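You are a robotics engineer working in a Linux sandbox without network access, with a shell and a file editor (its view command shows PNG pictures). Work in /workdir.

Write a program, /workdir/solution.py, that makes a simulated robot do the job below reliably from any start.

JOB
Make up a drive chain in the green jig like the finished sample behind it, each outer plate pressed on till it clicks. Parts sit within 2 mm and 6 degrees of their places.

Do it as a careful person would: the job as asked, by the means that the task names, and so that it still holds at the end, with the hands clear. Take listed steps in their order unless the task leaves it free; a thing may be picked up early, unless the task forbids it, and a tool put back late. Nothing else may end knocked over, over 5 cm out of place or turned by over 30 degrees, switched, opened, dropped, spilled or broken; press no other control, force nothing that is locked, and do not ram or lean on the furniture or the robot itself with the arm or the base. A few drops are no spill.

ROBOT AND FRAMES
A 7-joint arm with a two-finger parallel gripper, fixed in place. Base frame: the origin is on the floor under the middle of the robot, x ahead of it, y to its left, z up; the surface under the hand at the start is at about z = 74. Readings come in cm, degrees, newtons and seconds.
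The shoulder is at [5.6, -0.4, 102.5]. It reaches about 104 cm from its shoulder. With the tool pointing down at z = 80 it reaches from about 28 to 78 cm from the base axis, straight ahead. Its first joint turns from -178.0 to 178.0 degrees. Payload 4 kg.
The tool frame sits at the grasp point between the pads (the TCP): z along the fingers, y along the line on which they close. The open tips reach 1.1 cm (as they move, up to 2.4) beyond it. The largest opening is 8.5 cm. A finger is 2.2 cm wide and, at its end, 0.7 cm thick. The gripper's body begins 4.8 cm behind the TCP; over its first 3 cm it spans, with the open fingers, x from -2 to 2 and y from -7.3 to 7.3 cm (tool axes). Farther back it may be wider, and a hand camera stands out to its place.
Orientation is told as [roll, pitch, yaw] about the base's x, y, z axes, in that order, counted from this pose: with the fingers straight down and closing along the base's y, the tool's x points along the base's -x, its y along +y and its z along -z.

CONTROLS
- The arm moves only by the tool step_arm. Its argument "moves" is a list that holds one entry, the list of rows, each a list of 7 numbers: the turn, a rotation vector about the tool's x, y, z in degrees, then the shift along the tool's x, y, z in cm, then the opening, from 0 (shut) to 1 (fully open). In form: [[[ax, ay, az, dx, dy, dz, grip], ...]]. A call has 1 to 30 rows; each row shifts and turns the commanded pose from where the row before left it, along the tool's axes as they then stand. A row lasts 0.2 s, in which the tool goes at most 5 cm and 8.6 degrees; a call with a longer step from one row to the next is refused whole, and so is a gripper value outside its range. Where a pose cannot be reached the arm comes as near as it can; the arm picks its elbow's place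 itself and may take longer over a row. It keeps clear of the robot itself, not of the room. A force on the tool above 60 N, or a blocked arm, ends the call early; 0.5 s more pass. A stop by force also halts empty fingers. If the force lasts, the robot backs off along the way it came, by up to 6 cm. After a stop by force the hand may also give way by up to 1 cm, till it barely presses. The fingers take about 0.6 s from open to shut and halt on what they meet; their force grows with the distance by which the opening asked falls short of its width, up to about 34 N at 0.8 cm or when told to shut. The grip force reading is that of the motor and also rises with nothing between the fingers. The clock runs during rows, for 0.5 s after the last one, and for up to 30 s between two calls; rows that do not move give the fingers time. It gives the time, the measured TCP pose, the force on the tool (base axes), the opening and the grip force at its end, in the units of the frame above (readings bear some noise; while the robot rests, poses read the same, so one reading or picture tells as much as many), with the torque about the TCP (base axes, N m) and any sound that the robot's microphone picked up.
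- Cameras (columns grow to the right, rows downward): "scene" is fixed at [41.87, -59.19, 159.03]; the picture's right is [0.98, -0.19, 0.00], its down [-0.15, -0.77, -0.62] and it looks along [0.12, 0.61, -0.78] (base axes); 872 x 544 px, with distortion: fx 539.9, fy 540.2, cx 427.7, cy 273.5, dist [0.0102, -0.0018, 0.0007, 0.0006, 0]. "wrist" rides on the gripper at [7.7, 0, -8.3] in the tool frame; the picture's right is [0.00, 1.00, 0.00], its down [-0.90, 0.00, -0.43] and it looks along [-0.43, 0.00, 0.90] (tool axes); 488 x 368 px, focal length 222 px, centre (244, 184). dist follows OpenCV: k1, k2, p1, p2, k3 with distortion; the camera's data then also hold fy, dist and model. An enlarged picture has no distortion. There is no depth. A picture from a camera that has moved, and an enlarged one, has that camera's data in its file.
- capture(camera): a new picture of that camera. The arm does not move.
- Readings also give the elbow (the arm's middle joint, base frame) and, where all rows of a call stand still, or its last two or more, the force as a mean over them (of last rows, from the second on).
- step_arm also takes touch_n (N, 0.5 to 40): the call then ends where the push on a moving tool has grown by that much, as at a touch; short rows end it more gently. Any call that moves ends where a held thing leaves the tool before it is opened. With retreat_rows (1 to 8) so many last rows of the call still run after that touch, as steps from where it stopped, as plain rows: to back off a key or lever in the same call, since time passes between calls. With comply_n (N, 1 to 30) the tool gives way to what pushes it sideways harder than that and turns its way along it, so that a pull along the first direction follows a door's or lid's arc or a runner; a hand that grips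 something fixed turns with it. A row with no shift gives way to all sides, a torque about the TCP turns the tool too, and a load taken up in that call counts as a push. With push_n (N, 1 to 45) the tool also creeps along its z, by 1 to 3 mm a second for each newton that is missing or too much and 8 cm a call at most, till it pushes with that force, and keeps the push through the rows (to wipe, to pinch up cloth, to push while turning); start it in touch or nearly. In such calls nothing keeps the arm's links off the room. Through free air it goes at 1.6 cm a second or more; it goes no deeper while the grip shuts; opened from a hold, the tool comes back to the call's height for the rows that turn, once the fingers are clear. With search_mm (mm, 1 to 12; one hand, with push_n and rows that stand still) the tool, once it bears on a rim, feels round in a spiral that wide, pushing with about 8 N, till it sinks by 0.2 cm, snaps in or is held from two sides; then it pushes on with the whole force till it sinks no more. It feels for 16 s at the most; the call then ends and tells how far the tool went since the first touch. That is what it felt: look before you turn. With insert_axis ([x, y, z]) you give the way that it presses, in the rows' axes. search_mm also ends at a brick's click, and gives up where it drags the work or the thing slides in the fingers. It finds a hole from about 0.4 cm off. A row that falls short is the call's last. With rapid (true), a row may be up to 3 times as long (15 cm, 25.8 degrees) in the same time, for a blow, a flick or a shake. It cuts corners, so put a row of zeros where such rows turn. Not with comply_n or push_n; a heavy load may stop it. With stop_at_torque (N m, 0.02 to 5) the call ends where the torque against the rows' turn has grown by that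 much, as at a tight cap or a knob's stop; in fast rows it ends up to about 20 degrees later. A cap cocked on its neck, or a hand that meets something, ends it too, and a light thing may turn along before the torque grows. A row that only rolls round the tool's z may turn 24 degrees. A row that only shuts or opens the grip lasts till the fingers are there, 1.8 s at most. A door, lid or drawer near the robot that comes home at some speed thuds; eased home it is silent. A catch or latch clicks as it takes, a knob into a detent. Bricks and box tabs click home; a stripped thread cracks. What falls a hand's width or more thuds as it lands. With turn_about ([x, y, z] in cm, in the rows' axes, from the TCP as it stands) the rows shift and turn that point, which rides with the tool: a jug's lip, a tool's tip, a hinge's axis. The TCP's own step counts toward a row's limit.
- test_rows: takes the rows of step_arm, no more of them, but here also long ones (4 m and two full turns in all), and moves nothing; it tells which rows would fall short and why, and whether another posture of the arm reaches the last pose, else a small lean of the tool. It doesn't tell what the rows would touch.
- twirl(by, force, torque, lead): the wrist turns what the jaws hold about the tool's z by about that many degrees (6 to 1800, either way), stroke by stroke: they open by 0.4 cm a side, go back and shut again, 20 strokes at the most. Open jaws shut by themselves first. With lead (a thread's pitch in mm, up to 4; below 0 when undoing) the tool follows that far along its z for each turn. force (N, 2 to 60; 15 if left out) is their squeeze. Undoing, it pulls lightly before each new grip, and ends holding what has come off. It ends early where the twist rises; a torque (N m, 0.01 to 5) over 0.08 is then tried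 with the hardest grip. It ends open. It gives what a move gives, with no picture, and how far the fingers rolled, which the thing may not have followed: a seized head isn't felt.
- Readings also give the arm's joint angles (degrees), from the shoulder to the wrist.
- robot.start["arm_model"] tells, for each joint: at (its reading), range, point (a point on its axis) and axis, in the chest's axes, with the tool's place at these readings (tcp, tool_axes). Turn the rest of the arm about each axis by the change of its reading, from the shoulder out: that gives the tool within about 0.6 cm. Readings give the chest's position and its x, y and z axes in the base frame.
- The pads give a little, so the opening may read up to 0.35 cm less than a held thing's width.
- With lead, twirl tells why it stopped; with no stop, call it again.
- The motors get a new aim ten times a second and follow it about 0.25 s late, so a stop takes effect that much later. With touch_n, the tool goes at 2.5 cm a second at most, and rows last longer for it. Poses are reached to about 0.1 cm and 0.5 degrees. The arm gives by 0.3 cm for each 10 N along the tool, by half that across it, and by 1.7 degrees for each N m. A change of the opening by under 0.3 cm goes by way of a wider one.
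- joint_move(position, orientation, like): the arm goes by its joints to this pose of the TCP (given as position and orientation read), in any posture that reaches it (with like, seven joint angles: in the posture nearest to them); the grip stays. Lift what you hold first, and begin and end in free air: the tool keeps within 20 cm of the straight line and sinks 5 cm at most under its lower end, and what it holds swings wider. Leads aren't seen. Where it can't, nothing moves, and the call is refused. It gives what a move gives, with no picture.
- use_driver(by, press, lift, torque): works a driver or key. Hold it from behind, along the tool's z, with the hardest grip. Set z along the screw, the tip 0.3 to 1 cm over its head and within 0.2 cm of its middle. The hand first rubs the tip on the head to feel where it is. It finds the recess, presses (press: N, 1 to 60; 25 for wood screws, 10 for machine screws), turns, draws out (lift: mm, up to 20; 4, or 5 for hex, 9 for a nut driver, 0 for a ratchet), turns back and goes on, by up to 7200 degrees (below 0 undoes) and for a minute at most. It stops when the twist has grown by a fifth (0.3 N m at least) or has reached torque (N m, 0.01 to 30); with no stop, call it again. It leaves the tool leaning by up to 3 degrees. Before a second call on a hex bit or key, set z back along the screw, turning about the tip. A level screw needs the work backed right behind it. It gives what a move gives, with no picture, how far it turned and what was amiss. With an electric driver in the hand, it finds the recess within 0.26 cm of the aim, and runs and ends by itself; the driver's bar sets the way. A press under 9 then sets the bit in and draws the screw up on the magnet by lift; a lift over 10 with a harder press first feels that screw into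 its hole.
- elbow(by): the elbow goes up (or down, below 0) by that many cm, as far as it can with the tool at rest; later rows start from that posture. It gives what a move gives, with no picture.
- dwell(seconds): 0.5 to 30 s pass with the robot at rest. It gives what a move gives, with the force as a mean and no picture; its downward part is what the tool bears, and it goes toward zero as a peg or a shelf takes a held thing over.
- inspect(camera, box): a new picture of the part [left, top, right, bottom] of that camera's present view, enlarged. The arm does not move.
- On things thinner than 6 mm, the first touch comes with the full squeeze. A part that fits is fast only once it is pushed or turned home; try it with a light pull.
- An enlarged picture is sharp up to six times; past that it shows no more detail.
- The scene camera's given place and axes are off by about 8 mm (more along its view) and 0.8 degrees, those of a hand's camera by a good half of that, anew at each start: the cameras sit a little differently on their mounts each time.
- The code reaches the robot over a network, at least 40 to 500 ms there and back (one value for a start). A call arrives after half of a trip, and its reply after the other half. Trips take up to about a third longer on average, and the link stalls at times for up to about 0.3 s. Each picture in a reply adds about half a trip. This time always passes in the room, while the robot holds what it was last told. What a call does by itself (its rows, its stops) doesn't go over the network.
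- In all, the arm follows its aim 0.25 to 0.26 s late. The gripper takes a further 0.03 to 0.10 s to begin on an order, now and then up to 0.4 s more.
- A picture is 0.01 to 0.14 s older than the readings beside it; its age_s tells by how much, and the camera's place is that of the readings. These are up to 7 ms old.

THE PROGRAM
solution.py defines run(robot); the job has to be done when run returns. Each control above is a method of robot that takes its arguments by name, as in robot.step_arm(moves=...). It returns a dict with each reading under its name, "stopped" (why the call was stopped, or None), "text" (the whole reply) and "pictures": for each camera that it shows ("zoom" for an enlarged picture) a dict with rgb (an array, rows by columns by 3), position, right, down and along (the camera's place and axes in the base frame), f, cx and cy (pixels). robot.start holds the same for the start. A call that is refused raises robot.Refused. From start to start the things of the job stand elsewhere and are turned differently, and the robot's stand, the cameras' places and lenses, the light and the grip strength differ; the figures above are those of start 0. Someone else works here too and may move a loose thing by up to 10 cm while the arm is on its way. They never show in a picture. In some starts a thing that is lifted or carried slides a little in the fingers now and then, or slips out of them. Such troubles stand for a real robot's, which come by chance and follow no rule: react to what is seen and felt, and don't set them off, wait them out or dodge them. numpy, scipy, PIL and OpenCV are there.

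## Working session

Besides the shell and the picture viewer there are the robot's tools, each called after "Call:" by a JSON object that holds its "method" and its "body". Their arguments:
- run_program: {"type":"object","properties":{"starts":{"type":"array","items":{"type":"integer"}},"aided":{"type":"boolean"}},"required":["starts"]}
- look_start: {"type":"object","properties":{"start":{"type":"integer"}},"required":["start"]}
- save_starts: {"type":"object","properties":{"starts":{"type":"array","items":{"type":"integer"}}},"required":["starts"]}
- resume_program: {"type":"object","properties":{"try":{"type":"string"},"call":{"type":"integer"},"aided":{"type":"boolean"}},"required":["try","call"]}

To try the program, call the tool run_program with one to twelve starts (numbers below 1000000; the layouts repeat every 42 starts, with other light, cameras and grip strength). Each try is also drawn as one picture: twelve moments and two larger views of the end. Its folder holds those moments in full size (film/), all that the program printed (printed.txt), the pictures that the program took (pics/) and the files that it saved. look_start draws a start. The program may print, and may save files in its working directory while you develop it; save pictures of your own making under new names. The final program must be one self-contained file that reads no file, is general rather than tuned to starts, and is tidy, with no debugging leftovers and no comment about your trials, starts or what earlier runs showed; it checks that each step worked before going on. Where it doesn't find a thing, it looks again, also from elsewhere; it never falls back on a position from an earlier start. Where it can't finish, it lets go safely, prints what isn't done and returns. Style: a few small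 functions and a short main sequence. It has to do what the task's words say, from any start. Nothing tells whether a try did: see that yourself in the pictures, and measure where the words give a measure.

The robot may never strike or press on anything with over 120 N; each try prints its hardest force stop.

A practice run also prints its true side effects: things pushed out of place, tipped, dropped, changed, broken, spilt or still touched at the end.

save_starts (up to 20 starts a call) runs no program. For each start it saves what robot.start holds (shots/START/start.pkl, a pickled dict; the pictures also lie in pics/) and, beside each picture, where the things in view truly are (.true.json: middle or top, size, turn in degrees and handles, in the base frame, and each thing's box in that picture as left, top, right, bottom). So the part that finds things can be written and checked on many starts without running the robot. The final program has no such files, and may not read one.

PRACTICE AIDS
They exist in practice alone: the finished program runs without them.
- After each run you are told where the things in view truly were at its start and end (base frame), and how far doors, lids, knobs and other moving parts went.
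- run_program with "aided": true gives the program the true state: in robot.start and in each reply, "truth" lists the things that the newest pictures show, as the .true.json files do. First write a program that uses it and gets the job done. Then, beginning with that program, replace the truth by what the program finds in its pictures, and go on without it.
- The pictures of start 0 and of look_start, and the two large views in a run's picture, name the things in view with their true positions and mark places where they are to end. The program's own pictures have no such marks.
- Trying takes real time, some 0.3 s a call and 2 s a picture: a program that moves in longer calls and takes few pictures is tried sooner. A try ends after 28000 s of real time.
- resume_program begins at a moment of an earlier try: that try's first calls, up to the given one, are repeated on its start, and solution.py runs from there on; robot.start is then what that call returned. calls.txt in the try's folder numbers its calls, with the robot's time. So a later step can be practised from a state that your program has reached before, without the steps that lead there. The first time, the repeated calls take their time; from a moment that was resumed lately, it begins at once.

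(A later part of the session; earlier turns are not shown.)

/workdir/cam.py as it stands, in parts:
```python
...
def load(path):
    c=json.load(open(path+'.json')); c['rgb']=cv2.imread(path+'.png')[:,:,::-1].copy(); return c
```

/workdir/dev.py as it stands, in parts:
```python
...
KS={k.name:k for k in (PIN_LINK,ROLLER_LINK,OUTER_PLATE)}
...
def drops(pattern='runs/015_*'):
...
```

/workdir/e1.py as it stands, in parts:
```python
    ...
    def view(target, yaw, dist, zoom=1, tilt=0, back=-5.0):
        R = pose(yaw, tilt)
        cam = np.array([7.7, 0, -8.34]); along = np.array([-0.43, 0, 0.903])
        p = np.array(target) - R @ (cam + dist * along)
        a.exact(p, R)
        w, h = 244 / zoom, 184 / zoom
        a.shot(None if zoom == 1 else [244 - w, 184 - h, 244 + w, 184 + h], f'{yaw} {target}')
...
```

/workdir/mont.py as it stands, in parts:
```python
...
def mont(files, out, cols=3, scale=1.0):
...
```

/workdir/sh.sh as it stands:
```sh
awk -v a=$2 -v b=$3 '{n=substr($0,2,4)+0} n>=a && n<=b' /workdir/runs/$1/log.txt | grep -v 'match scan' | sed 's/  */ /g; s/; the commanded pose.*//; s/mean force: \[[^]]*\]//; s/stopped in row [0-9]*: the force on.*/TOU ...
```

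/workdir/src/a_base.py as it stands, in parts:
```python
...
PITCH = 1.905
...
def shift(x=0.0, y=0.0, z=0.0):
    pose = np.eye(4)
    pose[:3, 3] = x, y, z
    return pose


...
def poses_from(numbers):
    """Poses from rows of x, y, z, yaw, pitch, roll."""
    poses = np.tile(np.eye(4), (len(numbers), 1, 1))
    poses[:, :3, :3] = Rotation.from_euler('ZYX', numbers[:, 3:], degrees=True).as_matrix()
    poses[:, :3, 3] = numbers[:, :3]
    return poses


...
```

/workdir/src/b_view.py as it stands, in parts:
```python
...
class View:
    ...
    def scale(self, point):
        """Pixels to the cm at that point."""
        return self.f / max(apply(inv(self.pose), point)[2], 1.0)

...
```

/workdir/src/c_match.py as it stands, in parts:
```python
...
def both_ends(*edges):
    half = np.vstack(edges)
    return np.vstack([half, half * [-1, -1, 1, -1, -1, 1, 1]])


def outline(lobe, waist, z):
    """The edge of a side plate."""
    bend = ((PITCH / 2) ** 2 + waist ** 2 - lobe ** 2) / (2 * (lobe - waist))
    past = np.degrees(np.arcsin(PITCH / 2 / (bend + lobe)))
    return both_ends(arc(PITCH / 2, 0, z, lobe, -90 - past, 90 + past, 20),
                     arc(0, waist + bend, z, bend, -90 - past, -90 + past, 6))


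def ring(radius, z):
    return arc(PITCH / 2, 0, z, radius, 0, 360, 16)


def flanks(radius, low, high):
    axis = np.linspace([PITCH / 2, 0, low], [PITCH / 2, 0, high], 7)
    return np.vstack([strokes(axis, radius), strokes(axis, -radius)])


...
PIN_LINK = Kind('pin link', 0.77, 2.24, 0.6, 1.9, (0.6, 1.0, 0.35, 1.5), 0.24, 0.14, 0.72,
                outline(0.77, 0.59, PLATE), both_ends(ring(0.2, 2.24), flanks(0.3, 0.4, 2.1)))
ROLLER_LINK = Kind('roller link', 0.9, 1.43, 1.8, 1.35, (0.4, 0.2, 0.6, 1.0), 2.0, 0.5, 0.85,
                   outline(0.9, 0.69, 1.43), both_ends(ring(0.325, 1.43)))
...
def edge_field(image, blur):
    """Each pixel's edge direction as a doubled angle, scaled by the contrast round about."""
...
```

```bash
cd /workdir; cat t15.py t14.py t13.py t6.py; cat mont.py
```

```text
from dev import *
D=drops()
def centred(e,h): return e-[0,0,h/2,0,0,h/2,0]
def upper(e): return e[e[:,1]+e[:,4]>0]
M={'pin link':[(centred(np.vstack([PIN_LINK.rim,PIN_LINK.marks]),2.24),0,90),(centred(np.vstack([outline(.77,.59,0),PIN_LINK.rim,both_ends(flanks(.3,.4,2.1)),both_ends(flanks(.3,.4,2.1))]),2.24),100,180)],
 'roller link':[(centred(np.vstack([ROLLER_LINK.rim,ROLLER_LINK.marks]),1.43),0,90),(centred(np.vstack([upper(outline(.9,.69,z)) for z in (0,.23,1.2,1.43)]+[both_ends(flanks(.6,.3,1.13))]),1.43),90,90)],
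 'outer plate':[(centred(np.vstack([OUTER_PLATE.rim,OUTER_PLATE.marks]),.23),0,90)]}
if __name__=='__main__':
  ims=[]
  for i,o in list(enumerate(D))[int(sys.argv[1])::2]:
    t=o['true']; c=np.array(t['centre']); 
    if norm(c[:2]-o['place'][:2,3])>5.5: continue
    rnd=np.random.default_rng(i); t0=time.time(); res=[]
    for e,roll,yr in M[o['kind']]:
        g=shift(*(c[:2]+rnd.uniform(-1.2,1.2,2)),75.1)
        e2=np.column_stack([apply(turn(roll=roll),e[:,:3]),apply(turn(roll=roll),e[:,3:6]),e[:,6]])
        s,p=match(o['V'],e2,g,(1.6,1.6,1.1,yr,25,48),int(sys.argv[2])); p=p@turn(roll=roll); res.append((s,p,e))
    s,p,e=max(res,key=lambda r:r[0]); tilt=np.degrees(np.arccos(p[2,2])); err=norm(p[:3,3]-c)
    tt=t['tilt'] if o['kind']=='pin link' else min(t['tilt'],180-t['tilt']); tilt=tilt if o['kind']=='pin link' else min(tilt,180-tilt)
    print(i,o['kind'][0],'OK ' if err<0.25 and abs(tilt-tt)<10 else 'BAD',[round(float(r[0]),2) for r in res],f'e{err:.2f} t{tt}/{tilt:.0f} {time.time()-t0:.0f}s',end=' | ')
from dev import *
D=drops(); ims=[]
for i,o in enumerate(D):
    t=o['true']; v=o['V'][0]; p=np.int32(v.project(np.array(t['centre']))); im=np.pad(v.rgb[:,:,::-1].astype(np.uint8),((90,90),(90,90),(0,0)))
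    p=p.clip(0,[487,367]); c=im[p[1]+5:p[1]+175,p[0]+5:p[0]+175].copy()
    ims.append(text(text(c,f"{i} t{t['tilt']}"),f"d{norm(np.array(t['centre'][:2])-o['place'][:2,3]):.1f}",8))
mont(ims,'m.png',11); print(len(D),D[0]['true'])
from dev import *
jig=shift(64,27.05,74)@turn(-90); part=shift(85.05,16.43,74)@turn(12.3)
P=tops(fixtures(jig)); P=P[norm(P-part[:3,3],axis=1)<20]
def clearance(tool,shape):
    if not reachable(tool): return -9
    x,y,z=apply(inv(tool),P).T; c=9
    for x0,x1,y0,y1,z1 in shape:
        if apply(tool, corners((x0, -y1, z1), (x1, y1, z1)))[:, 2].min()<74.03: return -9
        c=min(c,np.max([x0 - x, x - x1, y0 - abs(y), abs(y) - y1, z - z1], axis=0).min())
    return c
out=[]; kind=ROLLER_LINK
for spin,lean,lift,lobe,roll in product(range(0,360,5),range(-60,61,5),(0.2,0.6),(0,-1,1),(0,-12,12)):
    along, across = abs(np.cos(np.radians(spin))), abs(np.sin(np.radians(spin)))
    slope, deep = np.tan(np.radians(abs(lean))), kind.pinch - lift
    near = -deep * slope; far = min(deep / max(slope, 1e-6), 2.2 * np.hypot(1, slope) + near)
    if far - near < max(0.8, 1.7 * along * (lobe == 0)) or lobe and across > 0.72: continue
    side = 1 if lean < 0 else -1
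    tool=part@shift(lobe*PITCH/2)@turn(spin)@shift(-side*(near+far)/2,0,lift+(roll!=0)*0.3)@turn(pitch=lean)@turn(roll=roll)@DOWN@shift(-side*1.1,0,-TIP)
    c=clearance(tool,hand_shape(1.8,1.8+PITCH*across*(lobe==0)+0.9))
    if c>0: out.append((round(c,2),spin,lean,lift,lobe,roll))
out.sort(reverse=True); print(len(out)); print([o for o in out if o[-1]==0][:14]); print([o for o in out if o[-1]!=0][:14])
from dev import *
J=pickle.load(open('jigs.pkl','rb'))
K={k.name:k for k in (PIN_LINK,ROLLER_LINK,OUTER_PLATE)}
class R: pass
for s in map(int,sys.argv[1:]):
    r=R(); r.start=pickle.load(open(f'shots/{s}/start.pkl','rb')); arm=Arm(r)
    x,y,_,yaw=numbers_of(J[s])[:4]
    j=shift(36.06,-54.45,74)@turn(-135) if s in (20,31) else shift(64 if x<66.6 else 69,round((y-2)/5)*5+2,74)@turn(-90)
    T={tuple(t['centre']):t for f in ('scene','wrist') for t in json.load(open(f'shots/{s}/pics/000_{f}.true.json'))['things'] if t['name'] in K}
    b=Bench(arm,j); b.loose=[Part(K[t['name']],shift(*t['centre'][:2],t['foot_top_z'][0])@turn(t['yaw'])) for t in T.values()]
    pl=[p for p in b.loose if p.kind is OUTER_PLATE]
    b.rail=shift(*np.mean([p.pose[:2,3] for p in pl],0),74)@turn(numbers_of(pl[0].pose)[3])
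    out=[]; t0=time.time()
    for slot in slots(j):
        parts=sorted([p for p in b.loose if p.kind is slot.kind],key=lambda p:apart(p.pose,slot.pose))
        g=None
        for p in parts:
            g=plan_grasp(b,p,slot)
            if g: break
        if g is None: out.append('NONE '+slot.kind.name[0]+str(len(parts)))
        else:
            b.loose=[q for q in b.loose if q is not p]
            if not g.square or g.cost>1: out.append(f'{p.kind.name[0]}{"s" if g.square else ""}{np.degrees(np.arccos(-g.tool[2,2])):.0f}c{g.cost:.0f}')
        b.fitted.append(slot)
    print(s,len(T),' '.join(out),f'{time.time()-t0:.0f}s',flush=True)
import sys, cv2, numpy as np
def mont(files, out, cols=3, scale=1.0):
    ims=[]
    for f in files:
        im=cv2.imread(f) if isinstance(f,str) else f
        if scale!=1: im=cv2.resize(im,None,fx=scale,fy=scale,interpolation=cv2.INTER_CUBIC)
        im=im.copy()
        if isinstance(f,str): cv2.putText(im,f.split('/')[-1],(4,14),0,0.5,(0,0,255),1)
        ims.append(im)
    h=max(i.shape[0] for i in ims); w=max(i.shape[1] for i in ims)
    rows=(len(ims)+cols-1)//cols
    M=np.zeros((rows*h,cols*w,3),np.uint8)
    for k,i in enumerate(ims): M[k//cols*h:k//cols*h+i.shape[0],k%cols*w:k%cols*w+i.shape[1]]=i
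    cv2.imwrite(out,M)
if __name__=='__main__':
    mont(sys.argv[4:],sys.argv[1],int(sys.argv[2]),float(sys.argv[3]))
```

```bash
cd /workdir; sh sh.sh 015_start26 80 124 230; sh sh.sh 015_start1 128 141 230; sh sh.sh 015_start55 338 351 230
```

```text
[ 80 143.2] . 1 [65.74, 35.5, 77.13] F [0.8, -0.5, 0.3] w 0.62 j7 36/19/1 
[ 81 144.3] . 2 [65.78, 35.55, 78.08] F [-0.7, 0.8, -0.4] w 0.62 j7 36/19/1 
[ 82 145.2] . 1 [65.67, 35.52, 80.44] F [-0.4, 0.4, -2.1] w 0.62 j7 36/19/1 
[ 82 145.2] < take cost 0.0 held [ -0.01 0. 3.08 -0. 0. 180. ]
[ 82 145.2] > seat pin link pin link
[ 83 146.3] . 2 [65.74, 35.52, 84.64] F [0.3, -0.7, 0.5] w 0.62 j7 35/19/0 
[ 84 148.8] . 9 [64.08, 14.62, 84.53] F [0.9, 0.0, -0.6] w 0.62 j7 16/5/79 
[ 85 149.9] . 2 [64.06, 14.57, 80.26] F [0.5, -0.5, 0.0] w 0.62 j7 17/6/80 
[ 86 151.8] . 6 {'touch_n': 4, 'comply_n': 2} [64.0, 14.65, 79.55] F [-0.2, -0.1, 0.7] w 0.62 j7 17/6/80 TOUCH
[ 87 152.9] . 1 [63.99, 14.65, 79.54] F [0.5, -0.8, 1.0] w 1.46 j7 17/6/80 
[ 88 154.2] . 3 [64.05, 14.72, 82.62] F [0.5, 0.3, 0.3] w 1.46 j7 17/6/79 
[ 88 154.2] < seat True
[ 88 154.2] > take roller link
[ 89 161.7] . 1 [64.0, 14.7, 84.41] F [0.2, 0.1, 0.7] w 1.46 j7 17/6/79 
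[ 90 165.4] . 14 [68.23, -15.81, 84.46] F [0.6, 0.6, -0.4] w 1.46 j7 -3/28/12 
[ 91 166.3] . 1 [68.29, -15.65, 84.67] F [0.4, -0.1, 0.1] w 1.46 j7 -3/29/12 
[ 92 167.4] . 1 [68.28, -15.65, 84.64] F [0.3, -1.2, -0.1] w 2.68 j7 -3/29/12 
[ 93 167.4] match take roller link 0.79 off [-0.01 -0.05 0. -0.94 0. 0. ] at [ 68.19 -15.77 74. -16.64] TRUE d[ 0.01 0.07 -0.02] yaw -16.0 tilt 0 z [74.0, 75.4]
[ 94 169.5] . 2 [68.1, -15.81, 79.29] F [0.4, -0.1, 0.3] w 2.68 j7 -2/29/12 
[ 95 170.4] . 1 {'comply_n': 25} [68.19, -15.77, 79.44] F [0.0, 0.2, -0.6] w 2.68 j7 -3/29/13 
[ 96 172.3] . 6 {'touch_n': 6} [68.23, -15.63, 76.82] F [-0.3, -0.3, 0.4] w 2.68 j7 -3/28/13 
[ 97 173.2] . 1 {'comply_n': 25} [68.18, -15.83, 76.78] F [-0.1, -0.7, 0.1] w 2.68 j7 -3/28/12 
[ 98 174.1] . 1 {'comply_n': 25} [68.18, -15.79, 76.84] F [-0.5, 0.3, -0.7] w 2.68 j7 -3/28/13 
[ 99 175.2] . 1 [68.19, -15.8, 76.87] F [0.5, 0.2, 1.1] w 1.84 j7 -3/28/13 
[ 100 176.6] . 3 [68.15, -15.81, 77.82] F [0.5, 0.6, 0.3] w 1.84 j7 -3/28/13 
[ 101 177.5] . 1 [68.04, -15.78, 80.22] F [-0.3, -0.5, -0.3] w 1.84 j7 -3/28/12 
[ 101 177.5] < take cost 0.0 held [ -0.01 0. 2.84 -0. 0. 180. ]
[ 102 178.6] . 2 [68.09, -15.79, 84.58] F [0.0, 0.2, -1.1] w 1.84 j7 -3/29/11 
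[ 103 182.7] . 17 [62.57, 20.54, 84.41] F [1.3, 0.4, 0.1] w 1.84 j7 45/58/-141 
[ 104 183.6] . 1 [62.54, 20.58, 84.56] F [-0.4, 0.4, -0.4] w 1.84 j7 45/58/-141 
[ 105 184.7] . 1 [62.55, 20.58, 84.56] F [-1.1, 0.2, 0.3] w 3.56 j7 45/58/-141 
[ 106 191.4] . 30 [62.45, 20.34, 87.92] F [-0.1, -0.2, 0.6] w 3.56 j7 24/9/66 
[ 107 192.3] . 1 [62.47, 20.37, 88.01] F [-0.4, 0.2, -0.6] w 3.56 j7 23/7/73 
[ 108 193.2] . 1 [62.48, 20.39, 88.0] F [0.2, 0.2, -0.9] w 3.56 j7 23/6/74 
[ 109 194.5] . 1 [62.51, 20.38, 88.01] F [0.2, 0.3, -0.2] w 8.5 j7 22/6/74 
[ 111 200.1] . 23 [62.49, 20.39, 87.92] F [0.1, -0.5, 0.2] w 8.5 j7 41/48/-86 
[ 112 201.0] . 1 [62.51, 20.38, 88.05] F [0.2, -0.3, -0.6] w 8.5 j7 41/48/-86 
[ 113 201.9] . 1 [62.51, 20.38, 88.05] F [0.0, 0.6, 0.3] w 8.5 j7 41/48/-86 
[ 114 201.9] > take pin link
[ 115 209.8] . 10 [70.69, 17.95, 84.46] F [-0.3, -0.2, 0.9] w 8.5 j7 25/29/-15 
[ 116 210.7] . 1 [70.67, 18.0, 84.41] F [-0.3, 0.4, -0.5] w 8.5 j7 25/29/-15 
[ 117 212.2] . 1 [70.67, 18.0, 84.43] F [-0.4, -0.1, 0.6] w 1.96 j7 25/29/-15 
[ 118 212.2] match take pin link 0.83 off [ 0.05 -0.01 0. 0.18 0. 0. ] at [ 70.71 17.91 74. -10.5 ] TRUE d[-0.01 -0.01 -0.02] yaw 170.0 tilt 0 z [74.0, 76.2]
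[ 119 214.5] . 2 [70.86, 17.98, 79.65] F [0.6, 0.0, 0.4] w 1.96 j7 25/30/-14 
[ 120 215.4] . 1 {'comply_n': 25} [70.6, 17.86, 79.62] F [0.2, -0.6, 0.1] w 1.96 j7 26/30/-13 
[ 121 216.3] . 1 {'comply_n': 25} [70.73, 17.92, 79.65] F [0.7, -0.7, 0.6] w 1.96 j7 25/30/-13 
[ 122 218.2] . 6 {'touch_n': 6} [70.8, 17.91, 77.98] F [0.0, -0.7, 0.8] w 1.96 j7 25/29/-13 TOUCH
[ 123 219.3] . 1 [70.8, 17.94, 81.02] F [-0.1, 0.7, 0.5] w 1.96 j7 25/30/-14 
[ 123 219.3] NOTE take Mishap the fingers met something on their way to the pin link
[ 123 219.3] NOTE exp the fingers met something on their way to the pin link
[ 123 219.3] > take roller link
[ 124 225.7] . 2 [70.83, 17.85, 84.47] F [-0.3, -0.9, 0.0] w 1.96 j7 25/30/-14 

[ 128 237.2] . 1 [64.05, 10.9, 84.48] F [0.3, 0.4, 0.4] w 1.47 j7 27/33/-82 
[ 129 240.0] . 10 [64.85, -18.28, 84.44] F [-0.1, 0.3, -0.9] w 1.47 j7 -9/18/-9 
[ 130 240.9] . 1 [65.07, -18.14, 84.53] F [-0.9, 0.6, -0.6] w 1.47 j7 -9/18/-10 
[ 131 242.0] . 1 [64.99, -18.22, 84.52] F [-0.6, 0.2, 0.4] w 2.66 j7 -9/18/-10 
[ 132 242.0] match take roller link 0.82 off [-0.04 -0.03 0. 0.06 0. 0. ] at [ 64.89 -18.19 74. -35.87] TRUE d[ 0.01 -0.01 -0.02] yaw 144.0 tilt 0 z [74.0, 75.4]
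[ 133 244.1] . 2 [64.9, -18.08, 79.34] F [0.5, -0.1, 0.3] w 2.66 j7 -8/19/-8 
[ 134 245.0] . 1 {'comply_n': 25} [64.9, -18.26, 79.48] F [-0.3, 0.5, 0.2] w 2.66 j7 -9/19/-8 
[ 135 246.9] . 6 {'touch_n': 6} [64.83, -18.12, 76.83] F [0.0, -0.5, -0.6] w 2.66 j7 -9/18/-8 
[ 136 247.9] . 1 {'comply_n': 25} [64.86, -18.27, 76.84] F [0.2, 1.4, -0.4] w 2.66 j7 -9/18/-7 
[ 137 248.8] . 1 {'comply_n': 25} [64.92, -18.16, 76.79] F [-0.9, -0.3, 0.6] w 2.66 j7 -9/18/-8 
[ 138 249.9] . 1 [64.91, -18.16, 76.81] F [0.4, 0.7, 0.1] w 0.02 j7 -9/18/-8 
[ 139 251.0] . 1 [64.91, -18.16, 76.8] F [-0.3, 0.1, 0.7] w 0.98 j7 -9/18/-8 
[ 140 252.3] . 3 [64.92, -18.17, 79.78] F [-0.2, 0.2, -0.4] w 0.98 j7 -9/18/-8 
[ 140 252.3] NOTE take Mishap the fingers shut beside the roller link
[ 140 252.3] NOTE exp the fingers shut beside the roller link
[ 140 252.3] > take outer plate
[ 141 255.2] . 2 [64.92, -18.17, 84.55] F [0.0, -0.6, 0.2] w 0.98 j7 -8/19/-9 

[ 338 523.1] . 24 [52.69, 41.87, 84.16] F [0.0, -0.1, 1.2] w 8.5 j7 32/-23/42 
[ 339 523.9] . 1 [52.96, 41.9, 84.58] F [-0.2, 0.3, -0.1] w 8.5 j7 32/-24/42 
[ 340 525.3] . 1 [52.94, 41.9, 84.58] F [-0.2, 0.5, -0.6] w 1.94 j7 32/-24/42 
[ 341 525.3] match take pin link 0.80 off [-0.05 -0.01 0. 0.2 0. 0. ] at [ 52.86 41.97 74. -84.02] TRUE d[ 0.04 -0.07 -0.02] yaw -84.0 tilt 0 z [74.0, 76.2]
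[ 342 526.9] . 2 [52.65, 41.83, 79.64] F [-0.5, 0.7, -0.5] w 1.94 j7 32/-23/42 
[ 343 527.7] . 1 {'comply_n': 25} [52.85, 41.97, 79.66] F [-0.2, -0.5, 0.1] w 1.94 j7 32/-23/42 
[ 344 529.5] . 6 {'touch_n': 6} [52.9, 41.86, 77.1] F [-0.5, 0.1, 0.1] w 1.94 j7 32/-22/42 
[ 345 530.4] . 1 {'comply_n': 25} [52.86, 41.91, 76.97] F [0.2, 0.2, -0.3] w 1.94 j7 32/-22/41 
[ 346 531.2] . 1 {'comply_n': 25} [52.85, 42.1, 77.07] F [0.0, -0.1, -0.3] w 1.99 j7 32/-22/41 
[ 347 532.0] . 1 {'comply_n': 25} [52.86, 42.0, 77.03] F [0.9, 0.5, -0.3] w 1.93 j7 32/-22/42 
[ 348 532.9] . 1 [52.86, 41.9, 76.97] F [0.2, -0.2, 0.9] w 0.0 j7 32/-22/42 
[ 349 533.9] . 1 [52.86, 41.9, 76.97] F [0.3, 0.4, -0.9] w 1.0 j7 32/-22/42 
[ 350 535.1] . 3 [52.87, 42.01, 79.94] F [-1.0, -0.1, 0.0] w 1.0 j7 32/-23/42 
[ 350 535.1] NOTE take Mishap the fingers shut beside the pin link
[ 350 535.1] NOTE exp the fingers shut beside the pin link
[ 350 535.1] > take roller link
[ 351 537.8] . 2 [53.01, 41.96, 84.61] F [-0.7, -0.2, -1.2] w 1.0 j7 32/-23/43 
```

```bash
cd /workdir; OMP_NUM_THREADS=1 timeout 300 python3 t14.py
```

```text
61 {'name': 'roller link', 'centre': [71.7, 13.6, 74.9], 'size': [3.7, 1.8, 1.4], 'yaw': 159.0, 'tilt': 6, 'foot_top_z': [74.0, 75.7]}
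```

View /workdir/m.png

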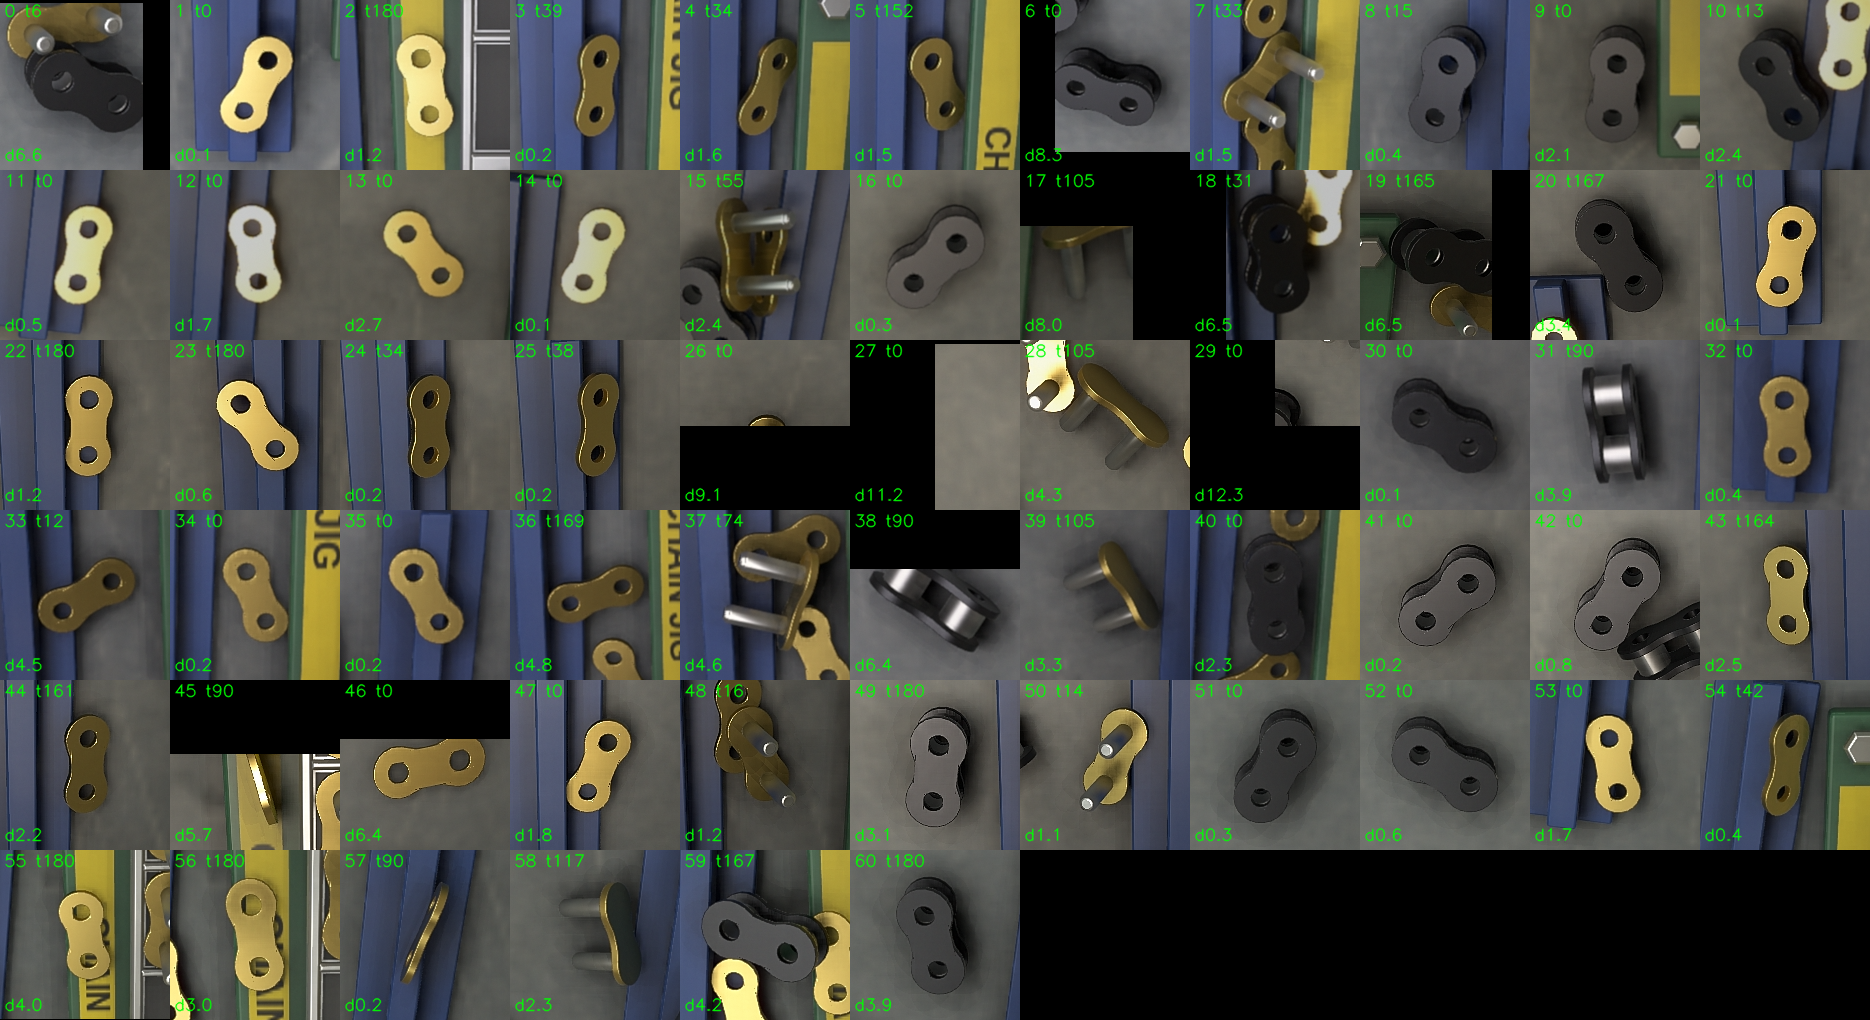

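```bash
cd /workdir; cat > t16.py <<'E'
from dev import *
def faces(lobe,waist,*zs): return np.vstack([outline(lobe,waist,z) for z in zs])
MOD={'pin link':(np.vstack([faces(.77,.59,0,.23),both_ends(ring(.22,2.24),flanks(.3,.4,2.1))]),[0]),
 'roller link':(np.vstack([faces(.9,.69,0,.23,1.2,1.43),both_ends(ring(.325,0),ring(.325,1.43),flanks(.6,.3,1.13))]),[0,1.2]),
 'outer plate':(np.vstack([faces(.77,.59,0,.23),both_ends(ring(.315,0),ring(.315,.23))]),[0])}
DIRS=np.random.default_rng(0).normal(size=(400,3)); DIRS/=norm(DIRS,axis=1)[:,None]
def model(kind):
    e,slabs=MOD[kind.name]; mid=(e[:,:3]+e[:,3:6])/2
    P=mid[None,:,None]+DIRS[:,None,None]*np.geomspace(.08,3,25)[:,None]
    x,y,z=np.moveaxis(P,-1,0); r=np.hypot(abs(x)-PITCH/2,y)
    ins=((r<kind.lobe-.02)|(abs(x)<PITCH/2)&(abs(y)<kind.lobe*.74))&((r>.33)|(kind is PIN_LINK))
    ins=ins&np.any([abs(z-s-.115)<.11 for s in slabs],axis=0)
    if kind is ROLLER_LINK: ins|=(r<.58)&(r>.33)&(abs(z-.715)<.5)&(e[:,6]==0)[None,:,None]
    h=kind.height/2
    return e-[0,0,h,0,0,h,0], np.float32(~ins.any(-1))
M={k.name:model(k) for k in KS.values()}
W0=5
def escore(view,field,edges,vis,poses):
    seen_from=np.float32((inv(view.pose)@poses)[:,:3])
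    ends=np.float32(np.vstack([edges[:,:6].reshape(-1,3).T,np.ones(2*len(edges))]))
    x,y,z=np.moveaxis(seen_from@ends,1,0)
    pixels=(x+1j*y)*(view.f/z)+complex(*view.centre)
    start,end=pixels[:,0::2],pixels[:,1::2]; L=abs(end-start)+1e-6
    normal=1j*(end-start)/L; sc=view.f/z[:,0::2]
    spots=(start+end)/2+normal*np.float32(edges[:,6])*sc
    seen=cv2.remap(field,np.float32(spots.real),np.float32(spots.imag),cv2.INTER_LINEAR)
    d=-np.einsum('nij,ni->nj',seen_from[:,:,:3],seen_from[:,:,3])
    w=vis[(d@np.float32(DIRS.T)).argmax(1)]*L/sc
    return (((seen[...,0]-1j*seen[...,1])*normal**2).real*w).sum(1)/(w.sum(1)+W0)
def match2(views,mod,guess,spread,tries,blurs=((0.16,120),(0.11,60),(0.07,30),(0.045,15),(0.03,8))):
    random=np.random.default_rng(0); spread=np.array(spread,float)
    offsets=random.uniform(-1,1,(tries,6))*spread; offsets[0]=0
    for blur,keep in blurs:
        fields=[edge_field(v.image,max(blur*v.scale(guess[:3,3]),.9)) for v in views]
        for step in (1.2,.7,.4):
            poses=guess@poses_from(offsets); k=3 if len(offsets)>2000 else 1
            scores=np.mean([escore(v,f,mod[0][::k],mod[1][:,::k]*k,poses) for v,f in zip(views,fields)],axis=0)
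            best=offsets[np.argsort(-scores)[:keep]]; n=max(360,keep*6)
            noise=random.normal(0,blur*step,(n,6))*[1,1,1,40,40,60]
            offsets=np.vstack([best,np.clip(best[np.arange(n)%keep]+noise,-spread,spread)])
    return scores.max(),guess@poses_from(best)[0]
if __name__=='__main__':
  D=drops(); ims=[]
  for i,o in list(enumerate(D))[int(sys.argv[1])::2]:
    t=o['true']; c=np.array(t['centre'])
    if norm(c[:2]-o['place'][:2,3])>5.5: continue
    if t['tilt'] in (0,180) and i%3: continue
    rnd=np.random.default_rng(i); t0=time.time()
    g=shift(*(c[:2]+rnd.uniform(-1.2,1.2,2)),75.2)
    s,p=match2(o['V'],M[o['kind']],g,(1.6,1.6,1.2,180,35,180),int(sys.argv[2]))
    tilt=np.degrees(np.arccos(p[2,2])); err=norm(p[:3,3]-c)
    tt=t['tilt'] if o['kind']=='pin link' else min(t['tilt'],180-t['tilt']); tilt=tilt if o['kind']=='pin link' else min(tilt,180-tilt)
    print(i,o['kind'][0],'OK ' if err<0.3 and abs(tilt-tt)<10 else 'BAD',f'{s:.2f} e{err:.2f} t{tt}/{tilt:.0f} {time.time()-t0:.0f}s',end=' | ',flush=True)
E
(OMP_NUM_THREADS=1 timeout 550 python3 t16.py 0 30000 > a.txt 2>&1 &  OMP_NUM_THREADS=1 timeout 550 python3 t16.py 1 30000 > b.txt 2>&1; wait); cat a.txt; echo; cat b.txt
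```

```text
4 o BAD 0.67 e1.92 t34/83 2s | 8 r OK  0.56 e0.11 t15/15 2s | 10 r OK  0.66 e0.04 t13/13 2s | 12 o OK  0.80 e0.12 t0/1 1s | 20 r OK  0.63 e0.08 t13/13 2s | 24 o BAD 0.57 e1.55 t34/89 1s | 28 p OK  0.51 e0.14 t105/104 2s | 30 r OK  0.57 e0.04 t0/1 2s | 36 o OK  0.68 e0.06 t11/12 1s | 42 r OK  0.58 e0.07 t0/1 2s | 44 o BAD 0.73 e2.10 t19/89 1s | 48 p BAD 0.36 e2.08 t16/94 1s | 50 p OK  0.61 e0.05 t14/13 1s | 54 o OK  0.60 e0.05 t42/39 1s | 58 p OK  0.50 e0.08 t117/116 1s | 60 r OK  0.59 e0.08 t0/0 2s | 
3 o BAD 0.49 e2.66 t39/83 1s | 5 o BAD 0.66 e1.67 t28/82 1s | 7 p BAD 0.31 e2.61 t33/100 1s | 9 r BAD 0.39 e3.03 t0/88 2s | 15 p BAD 0.37 e0.57 t55/92 1s | 21 o OK  0.79 e0.05 t0/1 2s | 25 o BAD 0.58 e2.73 t38/84 2s | 31 r BAD 0.36 e1.98 t90/88 2s | 33 o BAD 0.58 e2.38 t12/74 2s | 37 p BAD 0.35 e2.30 t74/88 2s | 39 p OK  0.46 e0.05 t105/105 2s | 43 o OK  0.66 e0.06 t16/16 1s | 51 r OK  0.60 e0.13 t0/0 2s | 57 o BAD 0.52 e2.52 t90/84 1s | 59 r BAD 0.45 e2.66 t13/85 2s | 
```

```bash
cd /workdir; cat > t17.py <<'E'
from t16 import *
import t16
def straight(view,scale):
    f=edge_field(view.image,max(0.1*scale,1)); z=f[...,0]+1j*f[...,1]
    smooth=cv2.GaussianBlur(f,(0,0),0.15*scale)@[1,1j]
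    t=1j*np.exp(.5j*np.angle(smooth)); h,w=z.shape; P=np.arange(w)+1j*np.arange(h)[:,None]; acc=[]
    for d in (-3,-2.4,-1.8,-1.2,1.2,1.8,2.4,3):
        Q=P+t*d*scale; s=cv2.remap(f,np.float32(Q.real),np.float32(Q.imag),cv2.INTER_LINEAR,borderMode=cv2.BORDER_REPLICATE)
        acc.append(((s[...,0]-1j*s[...,1])*-t**2).real)
    acc=np.array(acc); m=np.maximum(acc[:4].mean(0),acc[4:].mean(0))
    return np.float32(np.clip(1.4-2*m,0,1))
if __name__=='__main__':
  D=drops(); ims=[]
  for i in (4,24,7,31,37,57,15,44):
    v=D[i]['V'][0]; sc=v.scale(np.array(D[i]['true']['centre'])); f=edge_field(v.image,0.07*sc); m=straight(v,sc)
    a=norm(f,axis=2); ims.append(np.uint8(np.clip(np.dstack([a*m,a*m,a])*180,0,255)))
  mont(ims,'m.png',4)
E
OMP_NUM_THREADS=1 timeout 300 python3 t17.py
```

```text
(no output)
```

View /workdir/m.png

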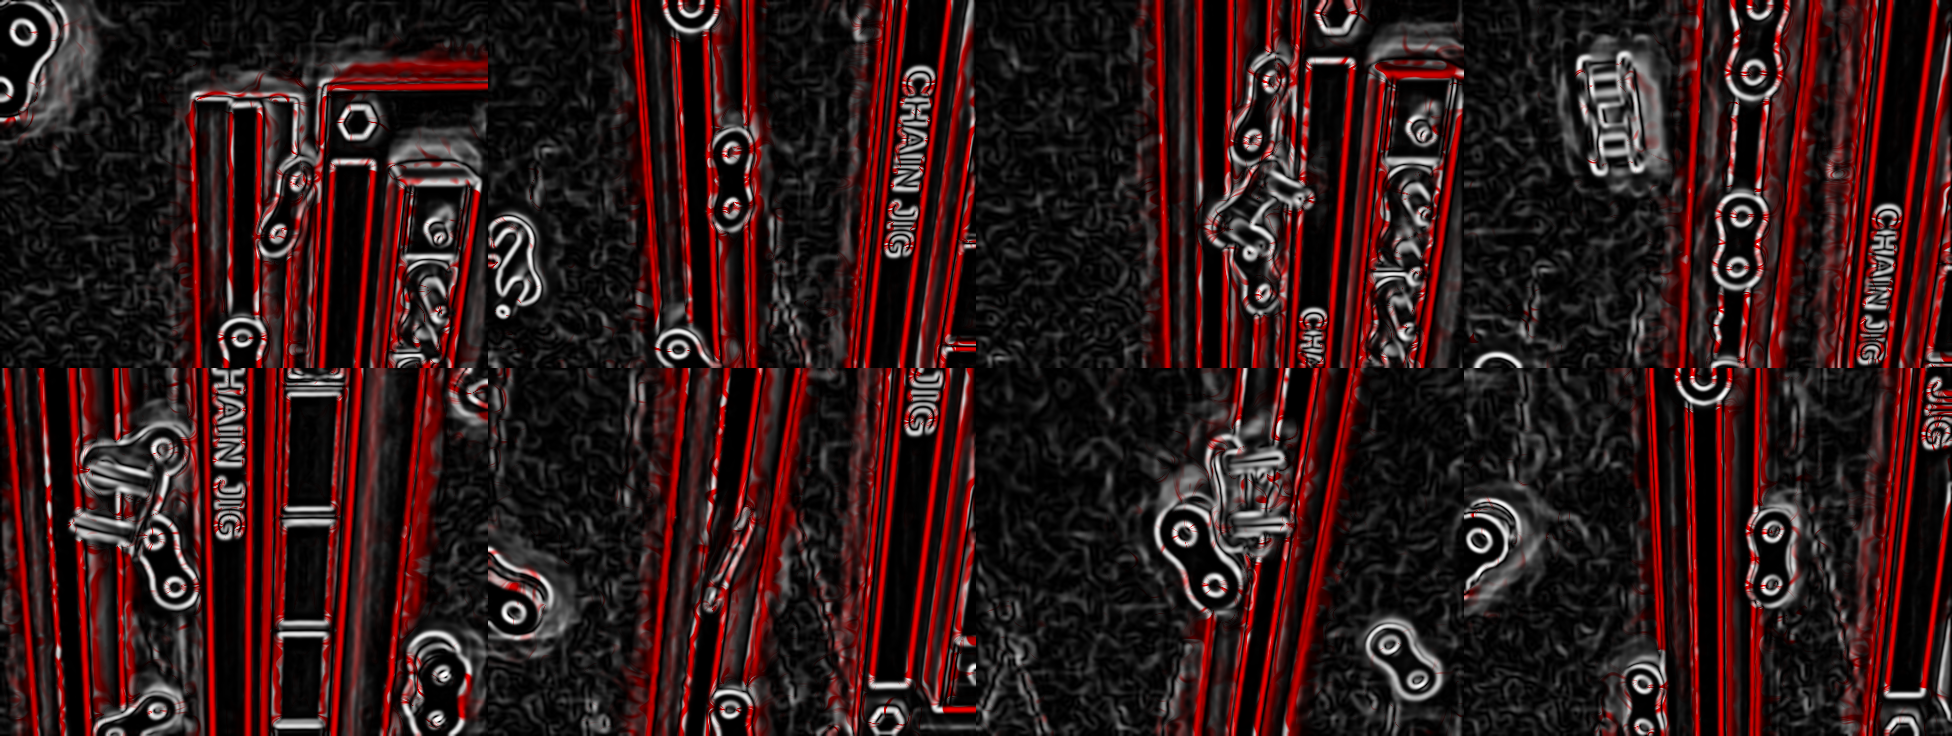

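```bash
cd /workdir; python3 - <<'E'
s=open('t16.py').read()
s=s.replace("def match2(","""def straight(view,scale):
    f=edge_field(view.image,max(0.1*scale,1)); z=f[...,0]+1j*f[...,1]
    smooth=cv2.GaussianBlur(f,(0,0),0.15*scale)@[1,1j]
    t=1j*np.exp(.5j*np.angle(smooth)); h,w=z.shape; P=np.arange(w)+1j*np.arange(h)[:,None]; acc=[]
    for d in (-3,-2.4,-1.8,-1.2,1.2,1.8,2.4,3):
        Q=P+t*d*scale; s=cv2.remap(f,np.float32(Q.real),np.float32(Q.imag),cv2.INTER_LINEAR,borderMode=cv2.BORDER_REPLICATE)
        acc.append(((s[...,0]-1j*s[...,1])*-t**2).real)
    acc=np.array(acc); m=np.maximum(acc[:4].mean(0),acc[4:].mean(0))
    return np.float32(np.clip(1.4-2*m,0,1))[...,None]
def match2(""")
s=s.replace("    for blur,keep in blurs:\n        fields=[edge_field(v.image,max(blur*v.scale(guess[:3,3]),.9)) for v in views]","    for v in views:\n        if not hasattr(v,'mask'): v.mask=straight(v,v.scale(guess[:3,3]))\n    for blur,keep in blurs:\n        fields=[edge_field(v.image,max(blur*v.scale(guess[:3,3]),.9))*v.mask for v in views]")
open('t16.py','w').write(s)
E
(OMP_NUM_THREADS=1 timeout 550 python3 t16.py 0 30000 > a.txt 2>&1 &  OMP_NUM_THREADS=1 timeout 550 python3 t16.py 1 30000 > b.txt 2>&1; wait); cat a.txt; echo; cat b.txt; echo; (OMP_NUM_THREADS=1 timeout 550 python3 t16.py 0 150000 > a.txt 2>&1 &  OMP_NUM_THREADS=1 timeout 550 python3 t16.py 1 150000 > b.txt 2>&1; wait); cat a.txt; echo; cat b.txt
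```

```text
4 o OK  0.41 e0.05 t34/30 2s | 8 r OK  0.50 e0.13 t15/15 2s | 10 r OK  0.61 e0.06 t13/12 2s | 12 o OK  0.65 e0.11 t0/0 2s | 20 r OK  0.56 e0.07 t13/13 3s | 24 o OK  0.40 e0.09 t34/33 2s | 28 p OK  0.50 e0.02 t105/102 2s | 30 r OK  0.53 e0.06 t0/1 3s | 36 o OK  0.60 e0.06 t11/9 2s | 42 r OK  0.54 e0.06 t0/0 3s | 44 o OK  0.57 e0.06 t19/19 2s | 48 p OK  0.40 e0.11 t16/16 2s | 50 p OK  0.57 e0.05 t14/14 2s | 54 o OK  0.46 e0.05 t42/40 2s | 58 p OK  0.44 e0.08 t117/116 2s | 60 r OK  0.58 e0.08 t0/1 2s | 
3 o OK  0.41 e0.03 t39/36 3s | 5 o BAD 0.40 e0.11 t28/18 2s | 7 p OK  0.43 e0.08 t33/33 2s | 9 r OK  0.50 e0.07 t0/1 3s | 15 p BAD 0.27 e0.36 t55/87 2s | 21 o OK  0.69 e0.04 t0/2 2s | 25 o OK  0.50 e0.05 t38/37 2s | 31 r BAD 0.28 e0.81 t90/14 3s | 33 o OK  0.60 e0.03 t12/12 2s | 37 p OK  0.40 e0.03 t74/73 2s | 39 p OK  0.38 e0.19 t105/96 2s | 43 o OK  0.60 e0.05 t16/15 2s | 51 r OK  0.59 e0.12 t0/0 3s | 57 o OK  0.32 e0.03 t90/82 2s | 59 r OK  0.50 e0.06 t13/13 3s | 
Traceback (most recent call last):
  File "/workdir/t16.py", line 61, in <module>
    s,p=match2(o['V'],M[o['kind']],g,(1.6,1.6,1.2,180,35,180),int(sys.argv[2]))
        ~~~~~~^^^^^^^^^^^^^^^^^^^^^^^^^^^^^^^^^^^^^^^^^^^^^^^^^^^^^^^^^^^^^^^^^
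  File "/workdir/t16.py", line 48, in match2
    scores=np.mean([escore(v,f,mod[0][::k],mod[1][:,::k]*k,poses) for v,f in zip(views,fields)],axis=0)
                    ~~~~~~^^^^^^^^^^^^^^^^^^^^^^^^^^^^^^^^^^^^^^^
  File "/workdir/t16.py", line 26, in escore
    seen=cv2.remap(field,np.float32(spots.real),np.float32(spots.imag),cv2.INTER_LINEAR)
cv2.error: OpenCV(4.12.0) /io/opencv/modules/imgproc/src/imgwarp.cpp:1713: error: (-215:Assertion failed) dst.cols < SHRT_MAX && dst.rows < SHRT_MAX && src.cols < SHRT_MAX && src.rows < SHRT_MAX in function 'remap'


Traceback (most recent call last):
  File "/workdir/t16.py", line 61, in <module>
    s,p=match2(o['V'],M[o['kind']],g,(1.6,1.6,1.2,180,35,180),int(sys.argv[2]))
        ~~~~~~^^^^^^^^^^^^^^^^^^^^^^^^^^^^^^^^^^^^^^^^^^^^^^^^^^^^^^^^^^^^^^^^^
  File "/workdir/t16.py", line 48, in match2
    scores=np.mean([escore(v,f,mod[0][::k],mod[1][:,::k]*k,poses) for v,f in zip(views,fields)],axis=0)
                    ~~~~~~^^^^^^^^^^^^^^^^^^^^^^^^^^^^^^^^^^^^^^^
  File "/workdir/t16.py", line 26, in escore
    seen=cv2.remap(field,np.float32(spots.real),np.float32(spots.imag),cv2.INTER_LINEAR)
cv2.error: OpenCV(4.12.0) /io/opencv/modules/imgproc/src/imgwarp.cpp:1713: error: (-215:Assertion failed) dst.cols < SHRT_MAX && dst.rows < SHRT_MAX && src.cols < SHRT_MAX && src.rows < SHRT_MAX in function 'remap'
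```

```bash
cd /workdir; python3 - <<'E'
import pickle,numpy as np
s=pickle.load(open('shots/0/start.pkl','rb')); m=s['arm_model']; print(m)
E
grep -l test_rows *.py; grep -h "short\|reach" runs/01[23]*/log.txt | cut -c1-260 | head -8; sed -i 's/^    b.rail=.*/    b.first_seen=list(b.loose)/' t6.py; ls shots | wc -l; (OMP_NUM_THREADS=1 timeout 500 python3 t6.py $(seq 0 19) > a.txt 2>&1 & OMP_NUM_THREADS=1 timeout 500 python3 t6.py $(seq 20 39) > b.txt 2>&1; wait); cat a.txt b.txt
```

```text
{'at': [-45.98, 43.96, -95.9, 88.58, 43.92, 95.07, 132.66], 'range': [[-175.0, 175.0], [-126.0, 126.0], [-175.0, 175.0], [2.0, 145.0], [-175.0, 175.0], [-117.0, 117.0], [-175.0, 175.0]], 'point': [[6.0, 0.0, -12.84], [5.61, -0.37, 0.0], [15.3, -11.32, 15.14], [25.09, -21.54, 30.73], [38.81, -6.0, 33.03], [45.95, 1.76, 33.97], [45.95, 1.78, 17.23]], 'axis': [[0.0, 0.0, 1.0], [0.7191, 0.6949, 0.0], [-0.4824, 0.4992, -0.7198], [-0.5715, 0.4434, 0.6905], [-0.6756, -0.7318, -0.0893], [-0.7347, 0.6783, -0.0005], [-0.001, -0.0003, 1.0]], 'slides': [False, False, False, False, False, False, False], 'tcp': [45.97, 1.78, 3.02], 'tool_axes': [[-1.0, 0.001, -0.001], [0.001, 1.0, 0.0003], [0.001, 0.0003, -1.0]]}
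[  85  164.7]    . 13  [63.53, 44.27, 84.15] F [-0.2, 0.2, -0.6] w 0.61 j7 50.9 out of reach, approached as far as the arm can: row 13 (row 13: joint 4 at its end (1 is at the shoulder); short by 0.7 cm and 2.0 degrees)
[  87  167.9]    . 1 {'comply_n': 25} [63.94, 44.59, 80.34] F [0.1, 0.7, 0.0] w 0.61 j7 52.7 out of reach, approached as far as the arm can: row 1 (row 1: joint 4 at its end (1 is at the shoulder); short by 0.2 cm and 0.0 degrees)
[  88  169.0]    . 1 {'comply_n': 25} [63.94, 44.59, 80.34] F [0.3, 0.2, -0.6] w 0.61 j7 52.7 out of reach, approached as far as the arm can: row 1 (row 1: joint 4 at its end (1 is at the shoulder); short by 0.2 cm and 0.0 degrees)
[  89  170.2]    . 1 {'comply_n': 25} [63.94, 44.59, 80.34] F [-0.2, 0.0, -0.7] w 0.61 j7 52.7 out of reach, approached as far as the arm can: row 1 (row 1: joint 4 at its end (1 is at the shoulder); short by 0.2 cm and 0.0 degrees)
[  90  171.3]    . 1 {'comply_n': 25} [63.94, 44.59, 80.34] F [-0.2, -0.4, 1.0] w 0.61 j7 52.7 out of reach, approached as far as the arm can: row 1 (row 1: joint 4 at its end (1 is at the shoulder); short by 0.2 cm and 0.0 degrees)
[  91  172.4]    . 1 {'comply_n': 25} [63.94, 44.59, 80.34] F [-0.2, -0.3, -0.4] w 0.61 j7 52.7 out of reach, approached as far as the arm can: row 1 (row 1: joint 4 at its end (1 is at the shoulder); short by 0.2 cm and 0.0 degrees)
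[  93  174.9]    . 7 {'touch_n': 4, 'comply_n': 2} [63.94, 44.59, 80.34] F [1.2, 0.3, 0.6] w 0.61 j7 52.7 out of reach, approached as far as the arm can: row 1 (row 1: joint 4 at its end (1 is at the shoulder); short by 0.2 cm and 0.0 degrees)
[  94  188.0]    . 8 {'push_n': 8, 'search_mm': 3} [63.94, 44.59, 80.34] F [0.3, -0.6, -0.6] w 0.61 j7 52.7 mean force: [0.03, -0.05, -0.22]|out of reach, approached as far as the arm can: row 1, 2, 3, 4, 5, 6, 7, 8 (row 1: joint 4 at its end (1 is at the shou
45
0 16 rs0c3 r15c24 11s
1 16  8s
2 16 ps5c1 ps0c1 ps5c1 r0c22 rs5c2 r20c25 os5c2 8s
3 16 r15c24 10s
4 16 rs0c3 10s
5 16 p10c23 rs5c2 10s
6 16 p5c22 p10c23 r30c28 11s
7 16 ps10c4 rs10c3 r25c26 10s
8 16 p15c24 ps10c3 r15c24 r25c26 10s
9 16 ps5c1 p20c25 rs0c3 r15c24 13s
10 16 ps10c3 rs0c3 r0c22 r20c28 12s
11 16 r25c26 12s
12 16 ps5c2 rs0c3 r30c28 12s
13 16 r5c21 15s
14 16 rs10c3 12s
15 16 p20c25 rs0c3 r5c24 13s
16 16 p20c26 r10c23 r20c28 11s
17 16 ps5c2 p40c30 p10c23 rs10c3 12s
18 16 ps0c1 ps0c1 p15c24 11s
19 16 ps0c1 p15c24 r15c24 rs10c3 11s
20 16 ps0c1 ps5c3 rs10c3 r10c23 rs10c3 10s
21 16 ps0c1 p5c21 p25c26 rs0c3 rs5c1 9s
22 16 p20c25 p20c25 rs5c5 9s
23 16 rs10c3 10s
24 16 ps5c1 p25c27 rs0c3 10s
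25 16 ps10c3 rs5c2 10s
26 16  11s
27 16 p15c24 rs0c3 10s
28 16 ps0c1 ps0c1 ps10c3 11s
29 16 p20c25 rs10c3 10s
30 16 p10c23 11s
31 16 p10c24 r25c26 r10c23 13s
32 16 ps0c1 p25c26 p5c21 11s
33 16 p5c21 rs0c3 r45c53 12s
34 16 p5c21 p15c24 p20c25 rs0c3 rs0c3 13s
35 16 p15c24 rs0c3 13s
36 16 ps0c1 rs0c3 r10c23 r20c25 14s
37 16 ps0c1 rs5c2 rs10c3 14s
38 16 ps5c1 ps5c1 p15c24 p10c23 rs0c3 10s
39 16 ps5c1 11s
```

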